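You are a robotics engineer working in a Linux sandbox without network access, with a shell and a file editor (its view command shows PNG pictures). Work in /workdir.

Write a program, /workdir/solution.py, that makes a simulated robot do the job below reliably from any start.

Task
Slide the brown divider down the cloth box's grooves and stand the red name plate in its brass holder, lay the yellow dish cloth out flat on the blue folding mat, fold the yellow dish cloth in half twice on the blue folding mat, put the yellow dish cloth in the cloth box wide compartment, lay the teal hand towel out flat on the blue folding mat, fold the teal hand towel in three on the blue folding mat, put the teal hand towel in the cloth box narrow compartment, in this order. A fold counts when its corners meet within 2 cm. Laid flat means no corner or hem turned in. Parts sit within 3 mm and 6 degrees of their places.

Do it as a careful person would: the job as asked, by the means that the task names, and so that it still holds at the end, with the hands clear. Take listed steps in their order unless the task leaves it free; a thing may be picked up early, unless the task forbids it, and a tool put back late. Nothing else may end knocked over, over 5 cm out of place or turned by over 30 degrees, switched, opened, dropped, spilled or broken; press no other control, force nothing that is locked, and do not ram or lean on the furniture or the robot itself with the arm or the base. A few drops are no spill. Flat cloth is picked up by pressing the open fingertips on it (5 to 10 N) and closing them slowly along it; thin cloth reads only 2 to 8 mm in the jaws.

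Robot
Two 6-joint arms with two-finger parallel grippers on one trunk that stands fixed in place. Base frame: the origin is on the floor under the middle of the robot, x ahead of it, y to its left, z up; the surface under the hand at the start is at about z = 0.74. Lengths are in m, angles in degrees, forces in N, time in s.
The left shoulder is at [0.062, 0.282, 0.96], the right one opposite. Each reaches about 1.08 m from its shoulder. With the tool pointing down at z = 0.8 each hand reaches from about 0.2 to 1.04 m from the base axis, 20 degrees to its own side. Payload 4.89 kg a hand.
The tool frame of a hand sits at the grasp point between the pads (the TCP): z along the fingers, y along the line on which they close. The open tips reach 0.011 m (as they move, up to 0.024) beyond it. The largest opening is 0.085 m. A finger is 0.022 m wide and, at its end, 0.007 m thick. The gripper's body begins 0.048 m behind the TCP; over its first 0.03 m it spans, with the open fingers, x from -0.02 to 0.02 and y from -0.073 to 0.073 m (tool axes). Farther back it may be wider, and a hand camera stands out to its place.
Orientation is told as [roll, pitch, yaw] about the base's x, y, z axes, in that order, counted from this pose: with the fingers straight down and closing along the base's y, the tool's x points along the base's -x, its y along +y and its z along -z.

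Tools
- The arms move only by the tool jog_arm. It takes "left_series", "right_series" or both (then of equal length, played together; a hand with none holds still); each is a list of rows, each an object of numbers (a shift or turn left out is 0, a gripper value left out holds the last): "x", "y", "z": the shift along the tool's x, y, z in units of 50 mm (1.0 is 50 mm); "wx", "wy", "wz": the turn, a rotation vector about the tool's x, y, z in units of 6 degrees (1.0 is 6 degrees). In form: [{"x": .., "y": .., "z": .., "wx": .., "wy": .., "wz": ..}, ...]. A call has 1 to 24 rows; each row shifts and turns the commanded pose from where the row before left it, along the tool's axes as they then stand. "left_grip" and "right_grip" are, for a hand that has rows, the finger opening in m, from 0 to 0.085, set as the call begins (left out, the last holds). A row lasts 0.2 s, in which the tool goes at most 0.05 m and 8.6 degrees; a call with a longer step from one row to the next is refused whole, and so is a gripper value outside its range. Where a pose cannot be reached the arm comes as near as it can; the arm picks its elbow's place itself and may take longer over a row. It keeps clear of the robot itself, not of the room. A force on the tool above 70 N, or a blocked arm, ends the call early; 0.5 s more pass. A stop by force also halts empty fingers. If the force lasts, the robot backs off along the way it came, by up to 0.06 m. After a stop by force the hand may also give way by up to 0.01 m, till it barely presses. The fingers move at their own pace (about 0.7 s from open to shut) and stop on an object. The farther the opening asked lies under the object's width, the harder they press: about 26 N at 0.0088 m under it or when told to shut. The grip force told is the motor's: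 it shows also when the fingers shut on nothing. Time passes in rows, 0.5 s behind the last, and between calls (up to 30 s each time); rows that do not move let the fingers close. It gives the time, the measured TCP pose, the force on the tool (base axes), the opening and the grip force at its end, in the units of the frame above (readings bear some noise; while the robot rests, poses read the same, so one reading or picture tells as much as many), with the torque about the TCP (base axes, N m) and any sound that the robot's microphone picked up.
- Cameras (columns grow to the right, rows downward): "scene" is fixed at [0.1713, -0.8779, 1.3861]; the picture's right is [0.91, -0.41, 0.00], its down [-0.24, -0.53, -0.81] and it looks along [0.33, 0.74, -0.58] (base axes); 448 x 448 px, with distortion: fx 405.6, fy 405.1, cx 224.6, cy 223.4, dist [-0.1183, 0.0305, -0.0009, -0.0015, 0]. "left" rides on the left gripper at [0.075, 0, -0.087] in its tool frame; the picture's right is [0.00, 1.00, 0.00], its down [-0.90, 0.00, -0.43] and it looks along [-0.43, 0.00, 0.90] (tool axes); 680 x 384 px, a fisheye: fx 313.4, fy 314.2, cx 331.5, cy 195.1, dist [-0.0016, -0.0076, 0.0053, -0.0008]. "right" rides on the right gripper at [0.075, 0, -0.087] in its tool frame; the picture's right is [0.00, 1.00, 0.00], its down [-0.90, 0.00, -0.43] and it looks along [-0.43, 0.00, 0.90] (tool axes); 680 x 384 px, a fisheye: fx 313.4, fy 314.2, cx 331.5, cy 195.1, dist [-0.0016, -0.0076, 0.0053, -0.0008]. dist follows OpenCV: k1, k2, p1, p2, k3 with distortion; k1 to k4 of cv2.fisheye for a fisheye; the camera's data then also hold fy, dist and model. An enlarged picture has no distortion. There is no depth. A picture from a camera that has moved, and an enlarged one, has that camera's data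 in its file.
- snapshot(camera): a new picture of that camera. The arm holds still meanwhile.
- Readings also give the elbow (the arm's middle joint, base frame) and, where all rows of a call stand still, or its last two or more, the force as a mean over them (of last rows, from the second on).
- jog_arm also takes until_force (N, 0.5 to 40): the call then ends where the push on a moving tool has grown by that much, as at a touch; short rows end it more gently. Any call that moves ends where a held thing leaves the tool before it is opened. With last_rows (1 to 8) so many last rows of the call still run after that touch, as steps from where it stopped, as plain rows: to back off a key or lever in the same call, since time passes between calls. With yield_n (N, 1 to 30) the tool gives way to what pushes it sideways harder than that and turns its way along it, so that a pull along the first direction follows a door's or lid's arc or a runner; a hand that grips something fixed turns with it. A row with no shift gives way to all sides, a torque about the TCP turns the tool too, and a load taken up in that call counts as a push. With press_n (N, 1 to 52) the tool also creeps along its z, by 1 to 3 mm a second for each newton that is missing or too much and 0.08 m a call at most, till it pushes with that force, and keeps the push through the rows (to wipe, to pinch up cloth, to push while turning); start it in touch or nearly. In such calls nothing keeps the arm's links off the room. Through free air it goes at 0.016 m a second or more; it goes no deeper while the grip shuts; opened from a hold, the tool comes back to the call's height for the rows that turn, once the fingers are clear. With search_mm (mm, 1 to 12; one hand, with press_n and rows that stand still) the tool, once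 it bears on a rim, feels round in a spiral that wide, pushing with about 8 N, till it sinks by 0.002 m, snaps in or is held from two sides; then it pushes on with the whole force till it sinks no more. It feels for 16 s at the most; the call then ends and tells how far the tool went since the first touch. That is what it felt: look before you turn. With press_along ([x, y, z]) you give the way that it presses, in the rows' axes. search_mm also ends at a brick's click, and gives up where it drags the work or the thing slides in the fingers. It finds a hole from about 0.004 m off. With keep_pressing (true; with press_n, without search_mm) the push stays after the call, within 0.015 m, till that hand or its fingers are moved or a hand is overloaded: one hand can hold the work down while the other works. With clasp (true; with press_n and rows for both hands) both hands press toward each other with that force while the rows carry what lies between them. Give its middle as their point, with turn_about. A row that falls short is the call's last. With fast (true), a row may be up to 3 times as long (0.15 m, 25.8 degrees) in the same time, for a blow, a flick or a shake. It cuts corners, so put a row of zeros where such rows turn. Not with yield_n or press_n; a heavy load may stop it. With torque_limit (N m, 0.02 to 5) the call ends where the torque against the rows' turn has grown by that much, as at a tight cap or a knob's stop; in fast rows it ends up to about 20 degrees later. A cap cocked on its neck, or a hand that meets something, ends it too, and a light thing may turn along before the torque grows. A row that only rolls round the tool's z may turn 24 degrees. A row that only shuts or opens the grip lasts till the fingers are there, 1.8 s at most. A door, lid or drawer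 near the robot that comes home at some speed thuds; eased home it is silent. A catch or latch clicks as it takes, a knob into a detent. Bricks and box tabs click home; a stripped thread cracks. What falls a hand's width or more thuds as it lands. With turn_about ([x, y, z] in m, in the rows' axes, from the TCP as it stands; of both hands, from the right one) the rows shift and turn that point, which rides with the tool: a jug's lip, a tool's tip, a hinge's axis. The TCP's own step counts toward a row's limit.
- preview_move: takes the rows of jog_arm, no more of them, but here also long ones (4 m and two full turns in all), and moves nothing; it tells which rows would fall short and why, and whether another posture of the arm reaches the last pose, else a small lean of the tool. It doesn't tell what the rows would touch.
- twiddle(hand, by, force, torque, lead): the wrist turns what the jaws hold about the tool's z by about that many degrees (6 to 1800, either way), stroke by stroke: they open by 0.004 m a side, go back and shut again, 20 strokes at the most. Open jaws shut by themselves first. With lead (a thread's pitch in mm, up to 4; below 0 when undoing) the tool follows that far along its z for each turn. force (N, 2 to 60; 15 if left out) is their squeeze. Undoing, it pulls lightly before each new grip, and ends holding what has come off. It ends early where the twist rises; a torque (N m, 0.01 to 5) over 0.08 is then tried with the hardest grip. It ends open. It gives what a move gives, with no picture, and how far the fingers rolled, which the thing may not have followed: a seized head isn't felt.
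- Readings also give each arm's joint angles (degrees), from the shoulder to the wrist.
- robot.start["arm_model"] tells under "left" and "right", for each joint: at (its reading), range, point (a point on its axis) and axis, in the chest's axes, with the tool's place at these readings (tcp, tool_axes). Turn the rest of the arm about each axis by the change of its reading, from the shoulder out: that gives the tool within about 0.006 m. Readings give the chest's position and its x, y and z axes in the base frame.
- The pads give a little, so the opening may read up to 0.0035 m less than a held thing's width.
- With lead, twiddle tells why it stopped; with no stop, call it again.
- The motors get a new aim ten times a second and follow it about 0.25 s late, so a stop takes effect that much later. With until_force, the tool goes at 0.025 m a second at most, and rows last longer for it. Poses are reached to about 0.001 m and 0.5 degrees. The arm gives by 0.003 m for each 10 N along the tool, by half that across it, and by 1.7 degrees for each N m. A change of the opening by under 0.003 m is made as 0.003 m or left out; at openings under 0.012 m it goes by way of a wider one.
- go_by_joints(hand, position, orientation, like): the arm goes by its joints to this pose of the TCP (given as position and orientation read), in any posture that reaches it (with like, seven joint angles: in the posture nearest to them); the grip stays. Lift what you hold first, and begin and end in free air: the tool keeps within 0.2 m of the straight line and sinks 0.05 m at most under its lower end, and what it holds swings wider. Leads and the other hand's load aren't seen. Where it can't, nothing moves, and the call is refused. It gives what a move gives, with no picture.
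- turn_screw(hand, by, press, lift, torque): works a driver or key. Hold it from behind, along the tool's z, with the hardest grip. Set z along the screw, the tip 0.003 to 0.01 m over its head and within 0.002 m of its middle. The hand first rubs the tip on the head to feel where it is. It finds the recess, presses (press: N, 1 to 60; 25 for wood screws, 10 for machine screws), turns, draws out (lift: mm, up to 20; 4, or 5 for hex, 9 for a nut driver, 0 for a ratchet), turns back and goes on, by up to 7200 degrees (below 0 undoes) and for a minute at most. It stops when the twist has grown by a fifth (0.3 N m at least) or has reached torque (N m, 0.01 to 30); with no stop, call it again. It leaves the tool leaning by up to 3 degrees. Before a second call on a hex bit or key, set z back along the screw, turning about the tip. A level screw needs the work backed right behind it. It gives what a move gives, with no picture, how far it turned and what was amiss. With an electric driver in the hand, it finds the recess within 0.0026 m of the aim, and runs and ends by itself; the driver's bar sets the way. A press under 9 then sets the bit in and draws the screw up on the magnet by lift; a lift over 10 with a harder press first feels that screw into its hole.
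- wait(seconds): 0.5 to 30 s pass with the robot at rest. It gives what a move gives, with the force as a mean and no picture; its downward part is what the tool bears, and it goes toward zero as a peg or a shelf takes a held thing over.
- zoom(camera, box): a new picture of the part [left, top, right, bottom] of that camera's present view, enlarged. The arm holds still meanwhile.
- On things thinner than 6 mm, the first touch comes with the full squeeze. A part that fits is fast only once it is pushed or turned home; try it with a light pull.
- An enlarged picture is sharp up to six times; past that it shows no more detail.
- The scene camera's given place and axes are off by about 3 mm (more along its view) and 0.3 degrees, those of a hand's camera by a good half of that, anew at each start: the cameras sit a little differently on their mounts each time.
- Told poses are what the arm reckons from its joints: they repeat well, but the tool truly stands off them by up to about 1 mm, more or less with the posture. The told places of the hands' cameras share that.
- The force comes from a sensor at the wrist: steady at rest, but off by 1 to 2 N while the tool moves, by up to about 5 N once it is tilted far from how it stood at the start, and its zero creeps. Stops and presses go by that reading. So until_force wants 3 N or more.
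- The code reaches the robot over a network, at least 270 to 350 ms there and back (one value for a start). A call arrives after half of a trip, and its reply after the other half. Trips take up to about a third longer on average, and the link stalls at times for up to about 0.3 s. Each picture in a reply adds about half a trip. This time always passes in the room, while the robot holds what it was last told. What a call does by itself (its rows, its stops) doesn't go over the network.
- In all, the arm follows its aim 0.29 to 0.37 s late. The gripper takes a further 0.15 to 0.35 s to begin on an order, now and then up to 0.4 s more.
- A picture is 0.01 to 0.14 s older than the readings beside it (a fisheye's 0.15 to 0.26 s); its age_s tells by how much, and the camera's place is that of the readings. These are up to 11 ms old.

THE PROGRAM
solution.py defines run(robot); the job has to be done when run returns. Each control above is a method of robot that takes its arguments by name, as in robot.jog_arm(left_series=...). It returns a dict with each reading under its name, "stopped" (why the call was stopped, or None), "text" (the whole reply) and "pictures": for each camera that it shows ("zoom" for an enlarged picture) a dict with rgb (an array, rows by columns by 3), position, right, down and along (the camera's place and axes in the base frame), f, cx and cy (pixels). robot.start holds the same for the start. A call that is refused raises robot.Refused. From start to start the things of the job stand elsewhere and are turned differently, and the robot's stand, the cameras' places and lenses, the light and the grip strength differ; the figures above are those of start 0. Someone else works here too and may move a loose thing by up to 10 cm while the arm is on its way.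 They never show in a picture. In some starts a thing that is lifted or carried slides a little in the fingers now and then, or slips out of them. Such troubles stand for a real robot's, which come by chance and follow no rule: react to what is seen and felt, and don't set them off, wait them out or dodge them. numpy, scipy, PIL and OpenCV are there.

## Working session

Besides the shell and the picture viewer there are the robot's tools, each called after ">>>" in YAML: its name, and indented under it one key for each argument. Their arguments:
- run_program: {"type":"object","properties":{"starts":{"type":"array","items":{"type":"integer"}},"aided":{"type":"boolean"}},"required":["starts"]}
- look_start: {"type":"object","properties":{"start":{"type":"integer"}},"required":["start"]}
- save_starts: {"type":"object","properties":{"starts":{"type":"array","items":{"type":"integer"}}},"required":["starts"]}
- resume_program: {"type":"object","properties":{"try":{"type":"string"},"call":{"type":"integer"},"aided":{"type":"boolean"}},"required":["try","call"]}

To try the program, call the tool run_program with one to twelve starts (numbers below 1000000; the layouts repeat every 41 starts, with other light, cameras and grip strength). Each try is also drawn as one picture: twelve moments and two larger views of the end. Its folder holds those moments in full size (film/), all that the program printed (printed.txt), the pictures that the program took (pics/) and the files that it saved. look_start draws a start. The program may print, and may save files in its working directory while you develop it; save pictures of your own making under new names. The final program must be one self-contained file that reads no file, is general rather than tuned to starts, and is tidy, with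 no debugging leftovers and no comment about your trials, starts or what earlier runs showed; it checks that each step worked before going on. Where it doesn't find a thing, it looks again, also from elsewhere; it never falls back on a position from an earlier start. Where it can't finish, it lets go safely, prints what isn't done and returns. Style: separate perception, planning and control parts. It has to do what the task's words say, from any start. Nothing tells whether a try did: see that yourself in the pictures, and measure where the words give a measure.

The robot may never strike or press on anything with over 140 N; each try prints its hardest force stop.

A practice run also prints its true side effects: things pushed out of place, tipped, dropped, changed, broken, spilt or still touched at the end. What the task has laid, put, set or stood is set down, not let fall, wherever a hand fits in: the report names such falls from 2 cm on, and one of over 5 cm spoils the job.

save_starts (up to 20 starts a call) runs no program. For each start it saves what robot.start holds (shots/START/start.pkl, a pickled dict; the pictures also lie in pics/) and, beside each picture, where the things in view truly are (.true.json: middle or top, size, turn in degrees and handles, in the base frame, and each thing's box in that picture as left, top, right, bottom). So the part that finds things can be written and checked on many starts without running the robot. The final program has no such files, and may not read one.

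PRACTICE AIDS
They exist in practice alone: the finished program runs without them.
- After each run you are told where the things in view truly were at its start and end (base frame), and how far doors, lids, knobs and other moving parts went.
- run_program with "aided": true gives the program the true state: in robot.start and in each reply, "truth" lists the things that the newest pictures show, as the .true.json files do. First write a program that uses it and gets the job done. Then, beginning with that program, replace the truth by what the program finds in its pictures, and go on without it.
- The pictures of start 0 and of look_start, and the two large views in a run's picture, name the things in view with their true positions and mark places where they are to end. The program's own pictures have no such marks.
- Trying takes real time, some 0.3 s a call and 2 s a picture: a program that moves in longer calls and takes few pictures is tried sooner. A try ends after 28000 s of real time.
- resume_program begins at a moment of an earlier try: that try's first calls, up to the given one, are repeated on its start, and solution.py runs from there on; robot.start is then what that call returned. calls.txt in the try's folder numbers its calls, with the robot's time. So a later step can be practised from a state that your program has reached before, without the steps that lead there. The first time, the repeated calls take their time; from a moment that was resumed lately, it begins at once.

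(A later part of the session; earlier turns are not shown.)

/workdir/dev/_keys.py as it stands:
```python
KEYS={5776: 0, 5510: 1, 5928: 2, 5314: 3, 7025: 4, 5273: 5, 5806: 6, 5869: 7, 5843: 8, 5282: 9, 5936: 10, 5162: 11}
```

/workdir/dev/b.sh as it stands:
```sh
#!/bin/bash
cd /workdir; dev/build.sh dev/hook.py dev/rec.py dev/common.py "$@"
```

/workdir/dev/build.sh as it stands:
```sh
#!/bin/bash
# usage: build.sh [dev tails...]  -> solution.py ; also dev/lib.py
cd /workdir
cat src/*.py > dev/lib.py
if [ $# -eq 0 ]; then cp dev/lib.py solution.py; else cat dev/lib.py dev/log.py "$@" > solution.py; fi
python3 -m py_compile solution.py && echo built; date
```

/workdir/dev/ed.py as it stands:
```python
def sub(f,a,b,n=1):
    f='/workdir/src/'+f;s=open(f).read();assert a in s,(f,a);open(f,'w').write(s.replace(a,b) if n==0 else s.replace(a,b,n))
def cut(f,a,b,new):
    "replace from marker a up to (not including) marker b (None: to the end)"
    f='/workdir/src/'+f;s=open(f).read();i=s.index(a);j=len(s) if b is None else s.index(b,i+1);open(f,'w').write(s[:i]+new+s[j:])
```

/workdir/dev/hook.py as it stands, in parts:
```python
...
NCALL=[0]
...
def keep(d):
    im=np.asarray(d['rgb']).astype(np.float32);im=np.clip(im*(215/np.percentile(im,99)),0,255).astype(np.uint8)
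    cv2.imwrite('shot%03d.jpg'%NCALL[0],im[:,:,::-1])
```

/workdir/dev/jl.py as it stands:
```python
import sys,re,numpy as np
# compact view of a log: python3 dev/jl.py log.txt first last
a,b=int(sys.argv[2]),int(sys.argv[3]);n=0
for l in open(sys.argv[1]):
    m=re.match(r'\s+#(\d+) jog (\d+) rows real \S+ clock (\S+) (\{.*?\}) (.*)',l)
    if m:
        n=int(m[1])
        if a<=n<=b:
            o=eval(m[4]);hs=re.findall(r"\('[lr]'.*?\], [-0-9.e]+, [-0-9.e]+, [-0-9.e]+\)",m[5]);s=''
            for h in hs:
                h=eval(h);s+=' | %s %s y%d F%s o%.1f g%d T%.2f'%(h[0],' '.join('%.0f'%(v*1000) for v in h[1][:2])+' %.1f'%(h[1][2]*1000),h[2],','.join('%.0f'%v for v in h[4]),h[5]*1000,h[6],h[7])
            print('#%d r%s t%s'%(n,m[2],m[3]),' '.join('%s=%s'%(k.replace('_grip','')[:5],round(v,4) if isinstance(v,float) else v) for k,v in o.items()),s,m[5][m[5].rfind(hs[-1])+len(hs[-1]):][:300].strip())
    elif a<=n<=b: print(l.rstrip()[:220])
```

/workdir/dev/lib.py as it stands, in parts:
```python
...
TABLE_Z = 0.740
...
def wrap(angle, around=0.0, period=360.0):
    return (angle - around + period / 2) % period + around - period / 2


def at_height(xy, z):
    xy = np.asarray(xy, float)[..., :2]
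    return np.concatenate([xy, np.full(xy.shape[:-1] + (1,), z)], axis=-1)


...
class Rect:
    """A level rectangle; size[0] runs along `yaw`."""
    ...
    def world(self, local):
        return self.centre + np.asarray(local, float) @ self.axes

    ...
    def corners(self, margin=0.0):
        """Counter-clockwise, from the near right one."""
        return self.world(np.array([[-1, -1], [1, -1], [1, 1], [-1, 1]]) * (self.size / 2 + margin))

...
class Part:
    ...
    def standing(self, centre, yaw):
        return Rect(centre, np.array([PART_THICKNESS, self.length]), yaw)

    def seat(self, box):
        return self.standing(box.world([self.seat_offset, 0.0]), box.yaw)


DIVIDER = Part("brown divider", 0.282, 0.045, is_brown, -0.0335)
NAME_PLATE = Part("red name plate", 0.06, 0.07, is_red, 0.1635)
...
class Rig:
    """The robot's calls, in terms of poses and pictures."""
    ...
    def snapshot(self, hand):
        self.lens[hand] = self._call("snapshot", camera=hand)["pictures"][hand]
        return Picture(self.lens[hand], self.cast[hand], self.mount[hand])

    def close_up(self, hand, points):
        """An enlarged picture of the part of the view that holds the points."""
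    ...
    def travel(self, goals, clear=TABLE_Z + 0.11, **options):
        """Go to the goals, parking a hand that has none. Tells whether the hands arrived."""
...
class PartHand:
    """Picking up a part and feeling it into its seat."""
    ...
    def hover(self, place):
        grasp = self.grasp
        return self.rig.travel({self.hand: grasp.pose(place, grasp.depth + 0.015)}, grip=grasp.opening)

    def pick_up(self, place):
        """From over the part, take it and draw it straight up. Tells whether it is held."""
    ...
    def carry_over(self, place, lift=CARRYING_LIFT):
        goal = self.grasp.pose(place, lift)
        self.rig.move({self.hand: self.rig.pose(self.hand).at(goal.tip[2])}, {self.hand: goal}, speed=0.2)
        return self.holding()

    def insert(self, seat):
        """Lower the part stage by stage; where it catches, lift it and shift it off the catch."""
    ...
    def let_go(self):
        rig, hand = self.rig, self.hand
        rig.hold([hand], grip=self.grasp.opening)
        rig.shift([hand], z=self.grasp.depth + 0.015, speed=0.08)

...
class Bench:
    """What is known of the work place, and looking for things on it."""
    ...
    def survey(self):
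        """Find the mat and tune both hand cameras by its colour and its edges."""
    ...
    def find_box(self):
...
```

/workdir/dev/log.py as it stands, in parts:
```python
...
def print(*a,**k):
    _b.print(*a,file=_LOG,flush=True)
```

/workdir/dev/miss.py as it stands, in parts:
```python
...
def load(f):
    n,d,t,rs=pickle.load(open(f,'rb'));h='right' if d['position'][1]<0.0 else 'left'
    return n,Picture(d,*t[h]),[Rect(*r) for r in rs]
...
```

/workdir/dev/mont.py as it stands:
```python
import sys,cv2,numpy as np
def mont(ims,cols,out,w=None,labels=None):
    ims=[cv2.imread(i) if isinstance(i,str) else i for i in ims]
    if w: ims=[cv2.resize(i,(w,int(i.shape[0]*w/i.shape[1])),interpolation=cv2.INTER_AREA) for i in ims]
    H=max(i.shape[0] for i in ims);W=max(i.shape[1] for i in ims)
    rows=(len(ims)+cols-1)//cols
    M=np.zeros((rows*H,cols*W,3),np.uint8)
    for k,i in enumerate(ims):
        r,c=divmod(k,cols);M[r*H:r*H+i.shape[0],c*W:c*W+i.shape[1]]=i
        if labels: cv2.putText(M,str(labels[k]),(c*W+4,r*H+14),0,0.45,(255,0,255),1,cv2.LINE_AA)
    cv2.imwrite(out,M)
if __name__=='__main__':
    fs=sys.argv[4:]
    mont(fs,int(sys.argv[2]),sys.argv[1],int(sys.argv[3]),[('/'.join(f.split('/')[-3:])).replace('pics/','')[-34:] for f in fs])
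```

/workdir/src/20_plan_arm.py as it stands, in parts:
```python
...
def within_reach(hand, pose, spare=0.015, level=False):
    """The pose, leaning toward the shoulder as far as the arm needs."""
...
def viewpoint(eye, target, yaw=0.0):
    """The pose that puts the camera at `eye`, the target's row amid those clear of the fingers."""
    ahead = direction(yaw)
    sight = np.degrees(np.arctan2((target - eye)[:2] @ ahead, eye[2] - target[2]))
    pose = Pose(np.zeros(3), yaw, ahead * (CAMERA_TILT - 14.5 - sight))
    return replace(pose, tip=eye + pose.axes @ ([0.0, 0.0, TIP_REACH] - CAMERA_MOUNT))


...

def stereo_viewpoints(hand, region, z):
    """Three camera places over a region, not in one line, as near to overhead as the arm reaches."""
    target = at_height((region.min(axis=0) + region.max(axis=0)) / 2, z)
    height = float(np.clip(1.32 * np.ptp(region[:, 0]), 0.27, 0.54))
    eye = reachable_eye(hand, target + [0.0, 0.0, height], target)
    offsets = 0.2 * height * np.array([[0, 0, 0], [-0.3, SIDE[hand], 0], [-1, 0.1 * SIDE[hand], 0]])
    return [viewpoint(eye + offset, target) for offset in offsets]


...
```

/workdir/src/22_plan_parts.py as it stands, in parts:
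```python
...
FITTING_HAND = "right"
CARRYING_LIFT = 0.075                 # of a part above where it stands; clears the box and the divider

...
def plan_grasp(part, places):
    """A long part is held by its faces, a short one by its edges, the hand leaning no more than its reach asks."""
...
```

View /workdir/start0/pics/000_scene.png

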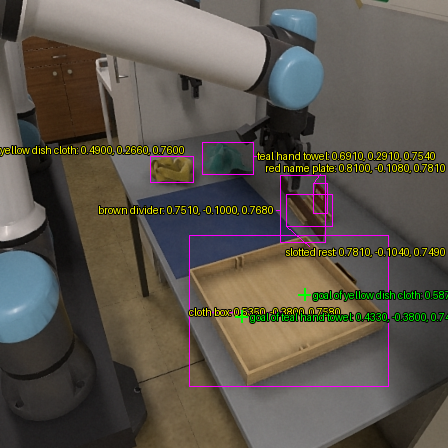

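```bash
cd /workdir && python3 -c "
import json
t=json.load(open('shots/0/pics/000_scene.true.json'))
for x in (t if isinstance(t,list) else t.get('things',t)): print(json.dumps(x)[:900])
"; ls runs/032_start18 runs/032_start18/pics | head -80; cat dev/log.py dev/miss.py dev/show.sh
```

```text
{"name": "brown divider", "centre": [0.751, -0.1, 0.768], "size": [0.282, 0.006, 0.045], "yaw": -98.0, "tilt": 0, "foot_top_z": [0.746, 0.791], "box": [280, 175, 325, 242]}
{"name": "red name plate", "centre": [0.81, -0.108, 0.781], "size": [0.06, 0.006, 0.07], "yaw": -98.0, "tilt": 0, "foot_top_z": [0.746, 0.816], "box": [313, 183, 327, 213]}
{"name": "yellow dish cloth", "centre": [0.49, 0.266, 0.76], "corners": [[0.421, 0.26, 0.764], [0.522, 0.184, 0.746], [0.564, 0.331, 0.743], [0.505, 0.369, 0.741]], "top_z": 0.797, "own_corners": [[0.451, 0.293, 0.741], [0.48, 0.198, 0.747], [0.558, 0.242, 0.741], [0.505, 0.369, 0.741]], "lies_open": 0.23, "box": [150, 156, 193, 182]}
{"name": "blue folding mat", "top": [0.52, -0.03, 0.742], "size": [0.37, 0.35], "yaw": -90.0}
{"name": "cloth box wide compartment", "top": [0.587, -0.38, 0.746], "size": [0.28, 0.179], "yaw": -90.0}
{"name": "teal hand towel", "centre": [0.691, 0.291, 0.754], "corners": [[0.627, 0.211, 0.741], [0.752, 0.17, 0.747], [0.734, 0.39, 0.741], [0.685, 0.426, 0.741]], "top_z": 0.788, "own_corners": [[0.685, 0.426, 0.741], [0.767, 0.296, 0.741], [0.752, 0.17, 0.747], [0.609, 0.3, 0.741]], "lies_open": 0.43, "box": [202, 142, 253, 174]}
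{"name": "cloth box narrow compartment", "top": [0.433, -0.38, 0.746], "size": [0.28, 0.113], "yaw": -90.0}
{"name": "cloth box", "centre": [0.535, -0.38, 0.758], "size": [0.296, 0.327, 0.036], "yaw": -90.0, "tilt": 0, "foot_top_z": [0.74, 0.776], "box": [189, 235, 388, 386]}
{"name": "slotted rest", "centre": [0.781, -0.104, 0.749], "size": [0.12, 0.09, 0.018], "yaw": -98.0, "tilt": 0, "foot_top_z": [0.74, 0.758], "box": [286, 194, 332, 226]}
runs/032_start18:
calls.txt
film
film.png
log.txt
miss080.pkl
miss082.pkl
miss084.pkl
miss086.pkl
miss118.pkl
miss122.pkl
miss124.pkl
miss128.pkl
miss132.pkl
miss134.pkl
miss138.pkl
pics
printed.txt
shot027.jpg
shot056.jpg
solution.py

runs/032_start18/pics:
000_left.json
000_left.png
000_right.json
000_right.png
000_scene.json
000_scene.png
002_right.json
002_right.png
005_left.json
005_left.png
006_right.json
006_right.png
008_left.json
008_left.png
009_right.json
009_right.png
012_left.json
012_left.png
013_right.json
013_right.png
016_right.json
016_right.png
018_zoom.json
018_zoom.png
021_right.json
021_right.png
023_zoom.json
023_zoom.png
026_right.json
026_right.png
033_right.json
033_right.png
034_right.json
034_right.png
066_right.json
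066_right.png
068_zoom.json
068_zoom.png
071_right.json
071_right.png
072_right.json
072_right.png
097_right.json
097_right.png
099_zoom.json
099_zoom.png
101_right.json
101_right.png
104_left.json
104_left.png
106_right.json
106_right.png
109_left.json
109_left.png
111_right.json
111_right.png
113_zoom.json
import builtins as _b
_LOG=open('log.txt','w')
def print(*a,**k):
    _b.print(*a,file=_LOG,flush=True)
import sys,pickle,glob;sys.path.insert(0,'/workdir/dev')
from lib import *
from mont import mont
def load(f):
    n,d,t,rs=pickle.load(open(f,'rb'));h='right' if d['position'][1]<0.0 else 'left'
    return n,Picture(d,*t[h]),[Rect(*r) for r in rs]
if __name__=='__main__':
    ims=[]
    for f in sys.argv[1:]:
        n,p,rs=load(f);v=p.rgb;ch=chroma(v,0.7);im=np.clip(v*1.4,0,255).astype(np.uint8)[:,:,::-1].copy()
        im[is_brown(*ch)]=(0,255,0);im[is_red(*ch)]=(255,0,255);im=cv2.resize(im,(470,int(470*im.shape[0]/680)),interpolation=cv2.INTER_AREA)[:265]
        cv2.putText(im,f.split('start')[1]+n,(3,12),0,0.45,(0,255,255),1);ims.append(im)
    mont(ims,4,'/tmp/m.png')
#!/bin/bash
# montage of the newest resume run: looks + zooms not belonging to looks
cd /workdir; d=$(ls -d runs/* | sort | tail -1); date; echo $d
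grep -E "LOOK|TRIAL|NOTE|Error|FAILED" $d/log.txt | cut -c1-220
python3 - $d ${1:-6} ${2:-300} ${3:-0.18} <<'P'
import sys,glob,json;sys.path.insert(0,'dev')
from looks import *
d=sys.argv[1];px=int(sys.argv[3])
ims=[draw(f,px,float(sys.argv[4])) for f in sorted(glob.glob(d+'/look*.pkl'))]
for f in sorted(glob.glob(d+'/shot*.jpg')):
    im=cv2.resize(cv2.imread(f),(px,px),interpolation=cv2.INTER_AREA);cv2.putText(im,f.split('shot')[1][:-4],(3,12),0,0.45,(0,255,0),1);ims.append(im)
mont(ims,int(sys.argv[2]),'/tmp/m.png')
P
```

```bash
cd /workdir && python3 dev/jl.py runs/032_start18/log.txt 0 125 | cut -c1-260
```

```text
#1 r7 t2.4   | l 552 246 1052.2 y0 F1,0,0 o85.3 g0 T0.01 | r 596 -37 1139.4 y0 F0,-1,-0 o85.3 g0 T0.11 
SEE spot_mat  (array([ 0.624, -0.08 ]), 0.0)
#3 r13 t6.7   | l 564 90 949.5 y-90 F1,1,0 o85.3 g0 T-0.09 | r 564 -249 948.9 y-89 F-0,-0,1 o85.3 g0 T0.02 
#6 r12 t11.2   | l 564 90 949.5 y0 F0,0,-0 o85.3 g0 T0.00 | r 564 -250 950.3 y0 F1,-0,-1 o85.3 g0 T0.00 
#9 r13 t15.9   | l 564 90 949.6 y90 F-0,-0,-0 o85.3 g0 T0.08 | r 565 -250 950.4 y90 F0,-0,-1 o85.3 g0 T0.02 
#12 r13 t20.9   | l 423 220 999.9 y0 F0,-0,0 o85.3 g0 T0.05 | r 658 -413 1139.3 y0 F1,-1,-0 o85.3 g0 T0.13 
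SEE spot_box  (array([ 0.6343, -0.4295]), 0.0)
#14 r1 t22.7   | l 424 220 1000.1 y0 F0,-0,0 o85.3 g0 T0.02 | r 672 -430 1118.4 y0 F0,-1,0 o85.3 g0 T0.13 
SEE measure_box  (array([ 0.6299, -0.4296]), np.float64(-0.08))
#16 r6 t26.4   | l 424 220 1000.2 y0 F0,-0,0 o85.3 g0 T0.05 | r 782 -203 1147.0 y0 F1,0,-0 o85.3 g0 T-0.03 
SEE spot_part brown divider (array([ 0.8498, -0.1746]), np.float64(-3.5))
#18 r6 t30.2   | l 424 220 1000.3 y0 F0,0,0 o85.3 g0 T-0.01 | r 858 -168 930.2 y0 F0,0,0 o85.3 g0 T-0.03 
SEE measure_part brown divider (array([ 0.8493, -0.1737]), np.float64(-3.62))
#20 r14 t34.9 left=0.026 right=0.026  | l 424 220 1000.4 y0 F0,-0,-0 o26.0 g0 T0.06 | r 850 -174 806.8 y-93 F0,-1,-1 o25.6 g0 T0.08 
SEE part_stayed brown divider True
#22 r10 t38.4 until=5.0  | r 850 -173 768.9 y-93 F0,0,-0 o25.6 g0 T-0.02 
#23 r1 t40.2 right=0.0  | r 850 -174 768.9 y-93 F-0,-0,0 o6.1 g39 T0.03 
#24 r4 t42.0   | r 848 -174 845.5 y-93 F1,-1,-1 o6.1 g40 T0.09 
#25 r9 t45.6   | r 598 -429 844.8 y-90 F1,0,-0 o6.1 g40 T-0.06 
SEE box_stayed  True
INSERT Rect(centre=array([ 0.59642628, -0.42951686]), size=array([0.006, 0.282]), yaw=np.float64(-0.07874655691794602))
#28 r2 t48.9   | r 596 -430 820.2 y-89 F0,0,-0 o6.1 g39 T-0.05 
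#29 r7 t51.3 until=4.0  | r 596 -430 796.0 y-90 F-0,0,0 o6.1 g39 T0.09 
#30 r2 t52.7   | r 596 -431 819.4 y-90 F-0,0,-1 o6.1 g40 T0.00 
#31 r6 t55.0 until=4.0  | r 597 -431 798.2 y-89 F1,-0,0 o6.1 g40 T0.02 TOUCH row 6 (right hand): t
#32 r3 t56.4 until=4.0  | r 596 -431 797.1 y-89 F0,2,0 o6.1 g39 T-0.23 TOUCH row 2 (right hand): t
#33 r2 t57.7   | r 598 -430 820.3 y-90 F0,-0,-1 o6.1 g40 T0.07 
#34 r7 t60.1 until=4.0  | r 596 -429 795.8 y-90 F-1,0,-0 o6.1 g40 T0.02 
#35 r2 t61.5 until=4.0  | r 595 -429 794.5 y-90 F-0,0,0 o6.1 g40 T0.04 TOUCH row 2 (right hand): t
#36 r2 t62.9   | r 600 -430 819.9 y-90 F1,-0,-1 o6.1 g40 T0.03 
#37 r6 t65.2 until=4.0  | r 599 -430 800.2 y-89 F0,0,-1 o6.1 g40 T-0.01 TOUCH row 6 (right hand): t
#38 r2 t66.6   | r 593 -429 820.0 y-90 F1,-0,-0 o6.1 g40 T0.04 
#39 r6 t68.8 until=4.0  | r 594 -430 796.1 y-89 F0,0,-1 o6.1 g40 T-0.01 
#40 r2 t70.2 until=4.0  | r 594 -429 789.3 y-90 F3,-0,0 o6.1 g40 T0.25 
#41 r2 t71.6   | r 599 -432 819.2 y-89 F1,-0,-1 o6.1 g40 T0.04 
#42 r6 t74.0 until=4.0  | r 600 -431 798.7 y-90 F1,-1,1 o6.1 g40 T0.25 TOUCH row 6 (right hand): t
#43 r2 t75.4   | r 594 -433 820.3 y-89 F1,-0,-1 o6.1 g40 T0.01 
#44 r7 t77.9 until=4.0  | r 593 -432 799.3 y-89 F0,-0,-1 o6.1 g40 T0.03 TOUCH row 7 (right hand): t
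#45 r2 t79.2   | r 602 -432 820.1 y-90 F-0,-0,-1 o6.1 g40 T0.05 
#46 r7 t81.8 until=4.0  | r 602 -433 799.5 y-89 F0,0,-1 o6.1 g40 T-0.06 TOUCH row 7 (right hand): t
#47 r2 t83.1   | r 590 -431 820.1 y-90 F0,0,-0 o6.1 g40 T-0.03 
#48 r7 t85.8 until=4.0  | r 591 -431 797.9 y-90 F0,0,-0 o6.1 g40 T0.00 TOUCH row 7 (right hand): t
#49 r3 t87.1 until=4.0  | r 591 -431 797.7 y-90 F2,0,-1 o6.1 g40 T-0.03 TOUCH row 2 (right hand): t
INSERTED False
#50 r15 t91.1   | l 424 220 1000.3 y0 F0,0,0 o26.0 g0 T0.01 | r 666 -430 1138.9 y0 F1,-0,-1 o6.1 g40 T0.05 
SEE spot_box  (array([ 0.6343, -0.4295]), 0.0)
#52 r1 t93.0   | l 424 220 1000.3 y0 F0,0,0 o26.0 g0 T0.00 | r 672 -429 1119.3 y0 F1,-0,-0 o6.1 g40 T0.04 
SEE measure_box  (array([ 0.6294, -0.4302]), np.float64(-0.09))
#54 r20 t98.5   | r 595 -430 845.3 y-89 F0,-0,-0 o6.1 g40 T0.04 
SEE box_stayed  True
INSERT Rect(centre=array([ 0.59592454, -0.43018403]), size=array([0.006, 0.282]), yaw=np.float64(-0.08755633200513367))
#57 r2 t101.0   | r 596 -430 819.4 y-90 F1,0,-0 o6.1 g40 T-0.05 
#58 r6 t103.2 until=4.0  | r 595 -430 796.7 y-90 F0,0,-1 o6.1 g40 T0.03 
#59 r2 t104.6 until=4.0  | r 595 -430 794.0 y-90 F1,-0,-1 o6.1 g39 T0.03 TOUCH row 2 (right hand): t
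#60 r2 t106.1   | r 597 -430 820.4 y-89 F0,-0,-1 o6.1 g40 T0.02 
#61 r7 t108.5 until=4.0  | r 596 -430 796.1 y-90 F1,-0,-0 o6.1 g39 T0.10 
#62 r2 t109.9 until=4.0  | r 596 -430 794.6 y-90 F0,-0,-1 o6.1 g39 T0.06 TOUCH row 2 (right hand): t
#63 r1 t111.0   | r 596 -431 820.6 y-90 F1,-0,-1 o6.1 g40 T0.02 
#64 r7 t113.4 until=4.0  | r 595 -430 795.9 y-89 F0,-1,-1 o6.1 g40 T0.09 
#65 r2 t114.8 until=4.0  | r 596 -430 794.8 y-90 F1,0,-1 o6.1 g40 T-0.02 TOUCH row 2 (right hand): t
#66 r2 t116.1   | r 599 -430 820.4 y-89 F1,0,-0 o6.1 g39 T-0.03 
#67 r7 t118.7 until=4.0  | r 598 -430 798.7 y-90 F1,0,1 o6.1 g40 T-0.27 TOUCH row 7 (right hand): t
#68 r2 t120.1   | r 593 -429 819.6 y-90 F0,-0,-1 o6.1 g40 T0.03 
#69 r6 t122.2 until=4.0  | r 593 -429 796.6 y-89 F0,0,0 o6.1 g40 T-0.07 
#70 r2 t123.6 until=4.0  | r 594 -429 791.1 y-89 F3,-0,2 o0.0 g33 T0.02 
#71 r3 t125.0 until=4.0  | r 593 -429 790.7 y-90 F0,-0,0 o0.0 g34 T-0.04 stopped in row 1 (right hand): the held thing left the tool; the commanded pose is now the measured one
#72 r2 t126.3   | r 599 -429 819.9 y-90 F1,0,-0 o0.0 g33 T-0.04 
INSERTED False
#73 r1 t128.1 right=0.026  | r 599 -429 819.9 y-89 F0,0,0 o26.0 g0 T-0.06 
#74 r3 t129.7   | r 599 -429 855.7 y-89 F0,1,-1 o26.0 g0 T-0.09 
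#75 r13 t133.3   | l 424 220 1000.3 y0 F0,-1,0 o26.0 g0 T0.12 | r 668 -430 1138.5 y0 F1,0,-0 o26.0 g0 T-0.02 
SEE spot_box  (array([ 0.6343, -0.4295]), 0.0)
#77 r1 t135.2   | l 424 220 1000.3 y0 F0,-1,0 o26.0 g0 T0.12 | r 671 -429 1119.2 y0 F1,-1,-0 o26.0 g0 T0.10 
SEE measure_box  (array([ 0.6298, -0.4301]), np.float64(-0.12))
#79 r6 t138.9   | l 424 220 999.6 y0 F0,-0,0 o26.0 g0 T0.06 | r 805 -208 1153.3 y0 F-0,-1,-1 o26.0 g0 T0.07 
SEE spot_part brown divider None
#81 r10 t143.5   | l 658 102 1138.0 y0 F0,0,0 o26.0 g0 T-0.08 | r 425 -380 999.4 y0 F1,-0,0 o26.0 g0 T0.02 
SEE spot_part brown divider None
#83 r8 t147.9   | l 423 218 1000.3 y0 F0,0,-0 o26.0 g0 T0.00 | r 655 -200 1137.9 y0 F1,-1,-0 o26.0 g0 T0.07 
SEE spot_part brown divider None
#85 r8 t151.4   | l 637 301 1138.9 y0 F1,0,-0 o26.0 g0 T-0.04 | r 425 -380 999.9 y0 F0,1,-0 o26.0 g0 T-0.09 
SEE spot_part brown divider None
#87 r6 t155.3   | l 425 221 999.5 y0 F1,-0,0 o26.0 g0 T0.07 | r 636 -450 1139.4 y0 F1,-1,-1 o26.0 g0 T0.10 
SEE spot_part brown divider (array([ 0.5985, -0.429 ]), np.float64(0.5))
#89 r5 t158.2   | l 425 220 1000.6 y0 F0,0,-0 o26.0 g0 T0.01 | r 608 -428 931.0 y0 F0,1,-0 o26.0 g0 T-0.14 
SEE measure_part brown divider (array([ 0.5966, -0.4291]), np.float64(-0.09))
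#91 r4 t160.7 left=0.0 right=0.0  | l 423 220 999.8 y0 F0,-0,-0 o0.0 g33 T0.06 | r 597 -514 811.2 y0 F1,0,-0 o0.0 g33 T-0.08 
#92 r7 t163.2 until=8.0  | r 596 -514 790.8 y0 F1,1,1 o0.0 g33 T-0.10 TOUCH row 7 (right hand): t
#93 r5 t165.3 left=0.0 right=0.0  | l 424 220 999.8 y0 F0,-1,0 o0.0 g33 T0.09 | r 596 -344 809.7 y0 F0,0,-1 o0.0 g33 T-0.01 
#94 r6 t167.6 until=8.0  | r 597 -345 791.0 y0 F-0,1,2 o0.0 g33 T-0.08 TOUCH row 6 (right hand): t
DONE brown divider
#95 r9 t170.4   | l 424 220 999.8 y0 F0,-1,0 o0.0 g33 T0.12 | r 664 -431 1138.5 y0 F0,0,-1 o0.0 g33 T-0.02 
SEE spot_box  (array([ 0.6358, -0.431 ]), 0.0)
#97 r1 t173.1   | l 424 220 1000.2 y0 F0,-1,0 o0.0 g34 T0.09 | r 673 -432 1117.8 y0 F0,0,0 o0.0 g33 T-0.02 
SEE measure_box  (array([ 0.6296, -0.4301]), np.float64(-0.13))
#99 r6 t176.0   | l 424 220 1000.4 y0 F-0,-1,-0 o0.0 g33 T0.10 | r 784 -203 1146.9 y0 F0,-0,-1 o0.0 g33 T0.02 
SEE spot_part red name plate (array([ 0.9197, -0.1795]), np.float64(-3.0))
#101 r6 t179.0   | l 424 220 999.4 y0 F0,-0,-0 o0.0 g33 T0.02 | r 930 -175 955.4 y0 F0,1,-0 o0.0 g33 T-0.15 
SEE measure_part red name plate (array([ 0.9215, -0.1782]), np.float64(-3.82))
#103 r4 t182.4 left=0.08 right=0.08  | l 425 220 1000.0 y0 F1,-0,-1 o80.0 g0 T0.07 | r 922 -177 831.6 y-3 F1,0,-1 o80.4 g0 T-0.03 
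SEE part_stayed red name plate True
#105 r12 t186.2 until=5.0  | r 921 -179 786.4 y-3 F0,-0,1 o80.4 g0 T0.03 
#106 r1 t187.8 right=0.045  | r 921 -179 786.7 y-3 F0,0,1 o60.1 g41 T0.00 
#107 r4 t189.6   | r 922 -178 859.8 y-3 F0,0,-0 o60.1 g41 T-0.02 
#108 r9 t192.4   | r 792 -430 862.1 y0 F0,0,-0 o45.6 g0 T-0.04 stopped in row 9 (right hand): the held thing left the tool; the commanded pose is now the measured one ['heard: thud']
#109 r1 t194.1 right=0.08  | r 792 -430 862.2 y0 F0,1,-0 o80.4 g0 T-0.10 
#110 r3 t195.7   | r 792 -430 906.7 y0 F1,-0,-1 o80.4 g0 T0.02 
#111 r6 t198.0   | l 424 219 999.9 y0 F0,-0,0 o80.0 g0 T0.03 | r 667 -430 1138.6 y0 F1,-0,-0 o80.4 g0 T0.03 
SEE spot_box  (array([ 0.6343, -0.431 ]), 0.0)
#113 r1 t199.8   | l 424 220 1000.0 y0 F0,-1,0 o80.0 g0 T0.09 | r 671 -431 1119.8 y0 F0,1,0 o80.4 g0 T-0.11 
SEE measure_box  (array([ 0.6302, -0.4296]), np.float64(-0.12))
#115 r6 t203.5   | l 425 220 1000.0 y0 F0,0,1 o80.0 g0 T0.00 | r 837 -224 1160.9 y0 F0,1,-1 o80.4 g0 T-0.11 
SEE spot_part red name plate (array([ 0.848 , -0.3561]), np.float64(-3.5))
#117 r6 t207.4   | l 424 221 1000.1 y0 F1,0,0 o80.0 g0 T-0.03 | r 857 -350 955.7 y0 F0,0,-0 o80.4 g0 T-0.05 
SEE measure_part red name plate None
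#119 r10 t211.1   | l 656 98 1138.8 y0 F0,0,0 o80.0 g0 T-0.01 | r 424 -380 998.0 y0 F-0,1,-0 o80.4 g0 T-0.10 
SEE spot_part red name plate (array([ 0.8253, -0.312 ]), np.float64(-1.5))
#121 r10 t215.2   | l 423 219 1000.7 y0 F0,-1,0 o80.0 g0 T0.17 | r 834 -309 954.3 y0 F1,0,-1 o80.4 g0 T-0.05 
SEE measure_part red name plate None
#123 r7 t218.2   | l 424 220 999.8 y0 F-0,-0,0 o80.0 g0 T0.07 | r 656 -201 1139.2 y0 F1,-0,-0 o80.4 g0 T0.03 
SEE spot_part red name plate None
#125 r8 t221.8   | l 636 301 1139.8 y0 F0,-0,0 o80.0 g0 T0.05 | r 424 -379 999.5 y0 F1,0,-0 o80.4 g0 T-0.06 
SEE spot_part red name plate (array([ 0.8219, -0.283 ]), np.float64(-1.0))
```

```bash
cd /workdir && cat dev/keys.py | cut -c1-600; python3 - <<'E'
import sys;sys.path.insert(0,'dev')
from ed import *
sub('20_plan_arm.py','def stereo_viewpoints(hand, region, z):','def stereo_viewpoints(hand, region, z, spread=0.2):')
sub('20_plan_arm.py','offsets = 0.2 * height','offsets = spread * height')
sub('22_plan_parts.py','CARRYING_LIFT = 0.075                 # of a part above where it stands; clears the box and the divider','CARRYING_LIFT = 0.042                 # of a part above where it stands; just clears the rim of the box')
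E
cat > dev/t19.py <<'E'
@guarded
def run(robot):
    rig=Rig(robot);bench=Bench(rig);bench.survey();bench.find_box()
    key=KEYS.get(round(robot.start['left_position'][0]*1e4),0)
    out={'mat':(bench.mat.centre,bench.mat.size,bench.mat.yaw),'box':(bench.box.centre,bench.box.size,bench.box.yaw),'cast':rig.cast,'mount':rig.mount,'sets':[],'looks':[]}
    T={}
    def rec(p,h):
        for t in rig.readings.get('truth') or []: T[t['name']]=t
        return dict(p.data,truth=rig.readings.get('truth'),hand=h)
    def lookout():
        for xy in ([0.2,-0.1],[0.05,-0.35]):
            t=at_height(bench.mat.world(xy),TABLE_Z)
            rig.travel({'right':viewpoint(t+[-0.2,0,0.42],t)})
            out['looks'].append(rec(rig.snapshot('right'),'right'))
    def views(part):
        t=T[part.name];c=np.array(t['centre'])
        r=Rect(c[:2],np.array([0.05,part.length]),t['yaw']+90).corners(0.03)
        vs=stereo_viewpoints('right',r,0.765,0.45);pics=[]
        for v in vs:
            rig.travel({'right':v})
            pics.append(rec(rig.close_up('right',np.vstack([at_height(r,0.74),at_height(r,0.82)])),'right'))
        out['sets'].append((part.name,T[part.name],pics,NCALL[0]));print('SET',part.name,T[part.name],NCALL[0])
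        pickle.dump(out,open('parts.pkl','wb'))
    lookout();views(DIVIDER)
    for k,part in enumerate((DIVIDER,NAME_PLATE)):
        if k: views(part)
        t=T[part.name];place=part.standing(np.array(t['centre'][:2]),wrap(t['yaw']+90,period=180.));seat=part.seat(bench.box)
        if k and key<2:
            c=np.array(t['centre']);rig.travel({'right':within_reach('right',viewpoint(c+[0.09,0,0.2],c-[0.0,0,0]))});keep(rig.close_up('right',c+0.06*np.array([[1,1,0],[-1,-1,0]])).data)
        hand=PartHand(rig,plan_grasp(part,[place,seat]))
        hand.hover(place);hand.pick_up(place)
        s=[0.05,0.15,0.3,0.4,0.5,0.6,0.7,0.8,0.9,0.96,0.985,1.0][(key+5*k)%12]
        hand.carry_over(part.standing(place.centre+s*(seat.centre-place.centre),place.yaw+s*(seat.yaw-place.yaw)))
        hand.let_go();lookout();views(part)
E
dev/b.sh dev/keys.py dev/t19.py
```

```text
import sys,pickle
st=[int(a) for a in sys.argv[1:]]
open('/workdir/dev/_keys.py','w').write('KEYS=%r\n'%{round(pickle.load(open(f'/workdir/shots/{s}/start.pkl','rb'))['left_position'][0]*1e4):k for k,s in enumerate(st)})
built
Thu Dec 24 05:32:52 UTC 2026
```

```bash
cd /workdir && python3 dev/keys.py 24 34 19 20 21 23 25 26 27 28 29 17 && cat dev/_keys.py && dev/b.sh dev/_keys.py dev/t19.py
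```

```text
KEYS={6096: 0, 6817: 1, 6940: 2, 5455: 3, 5631: 4, 5233: 5, 6057: 6, 6406: 7, 6761: 8, 5752: 9, 5854: 10, 6715: 11}
built
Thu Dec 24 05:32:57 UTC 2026
```

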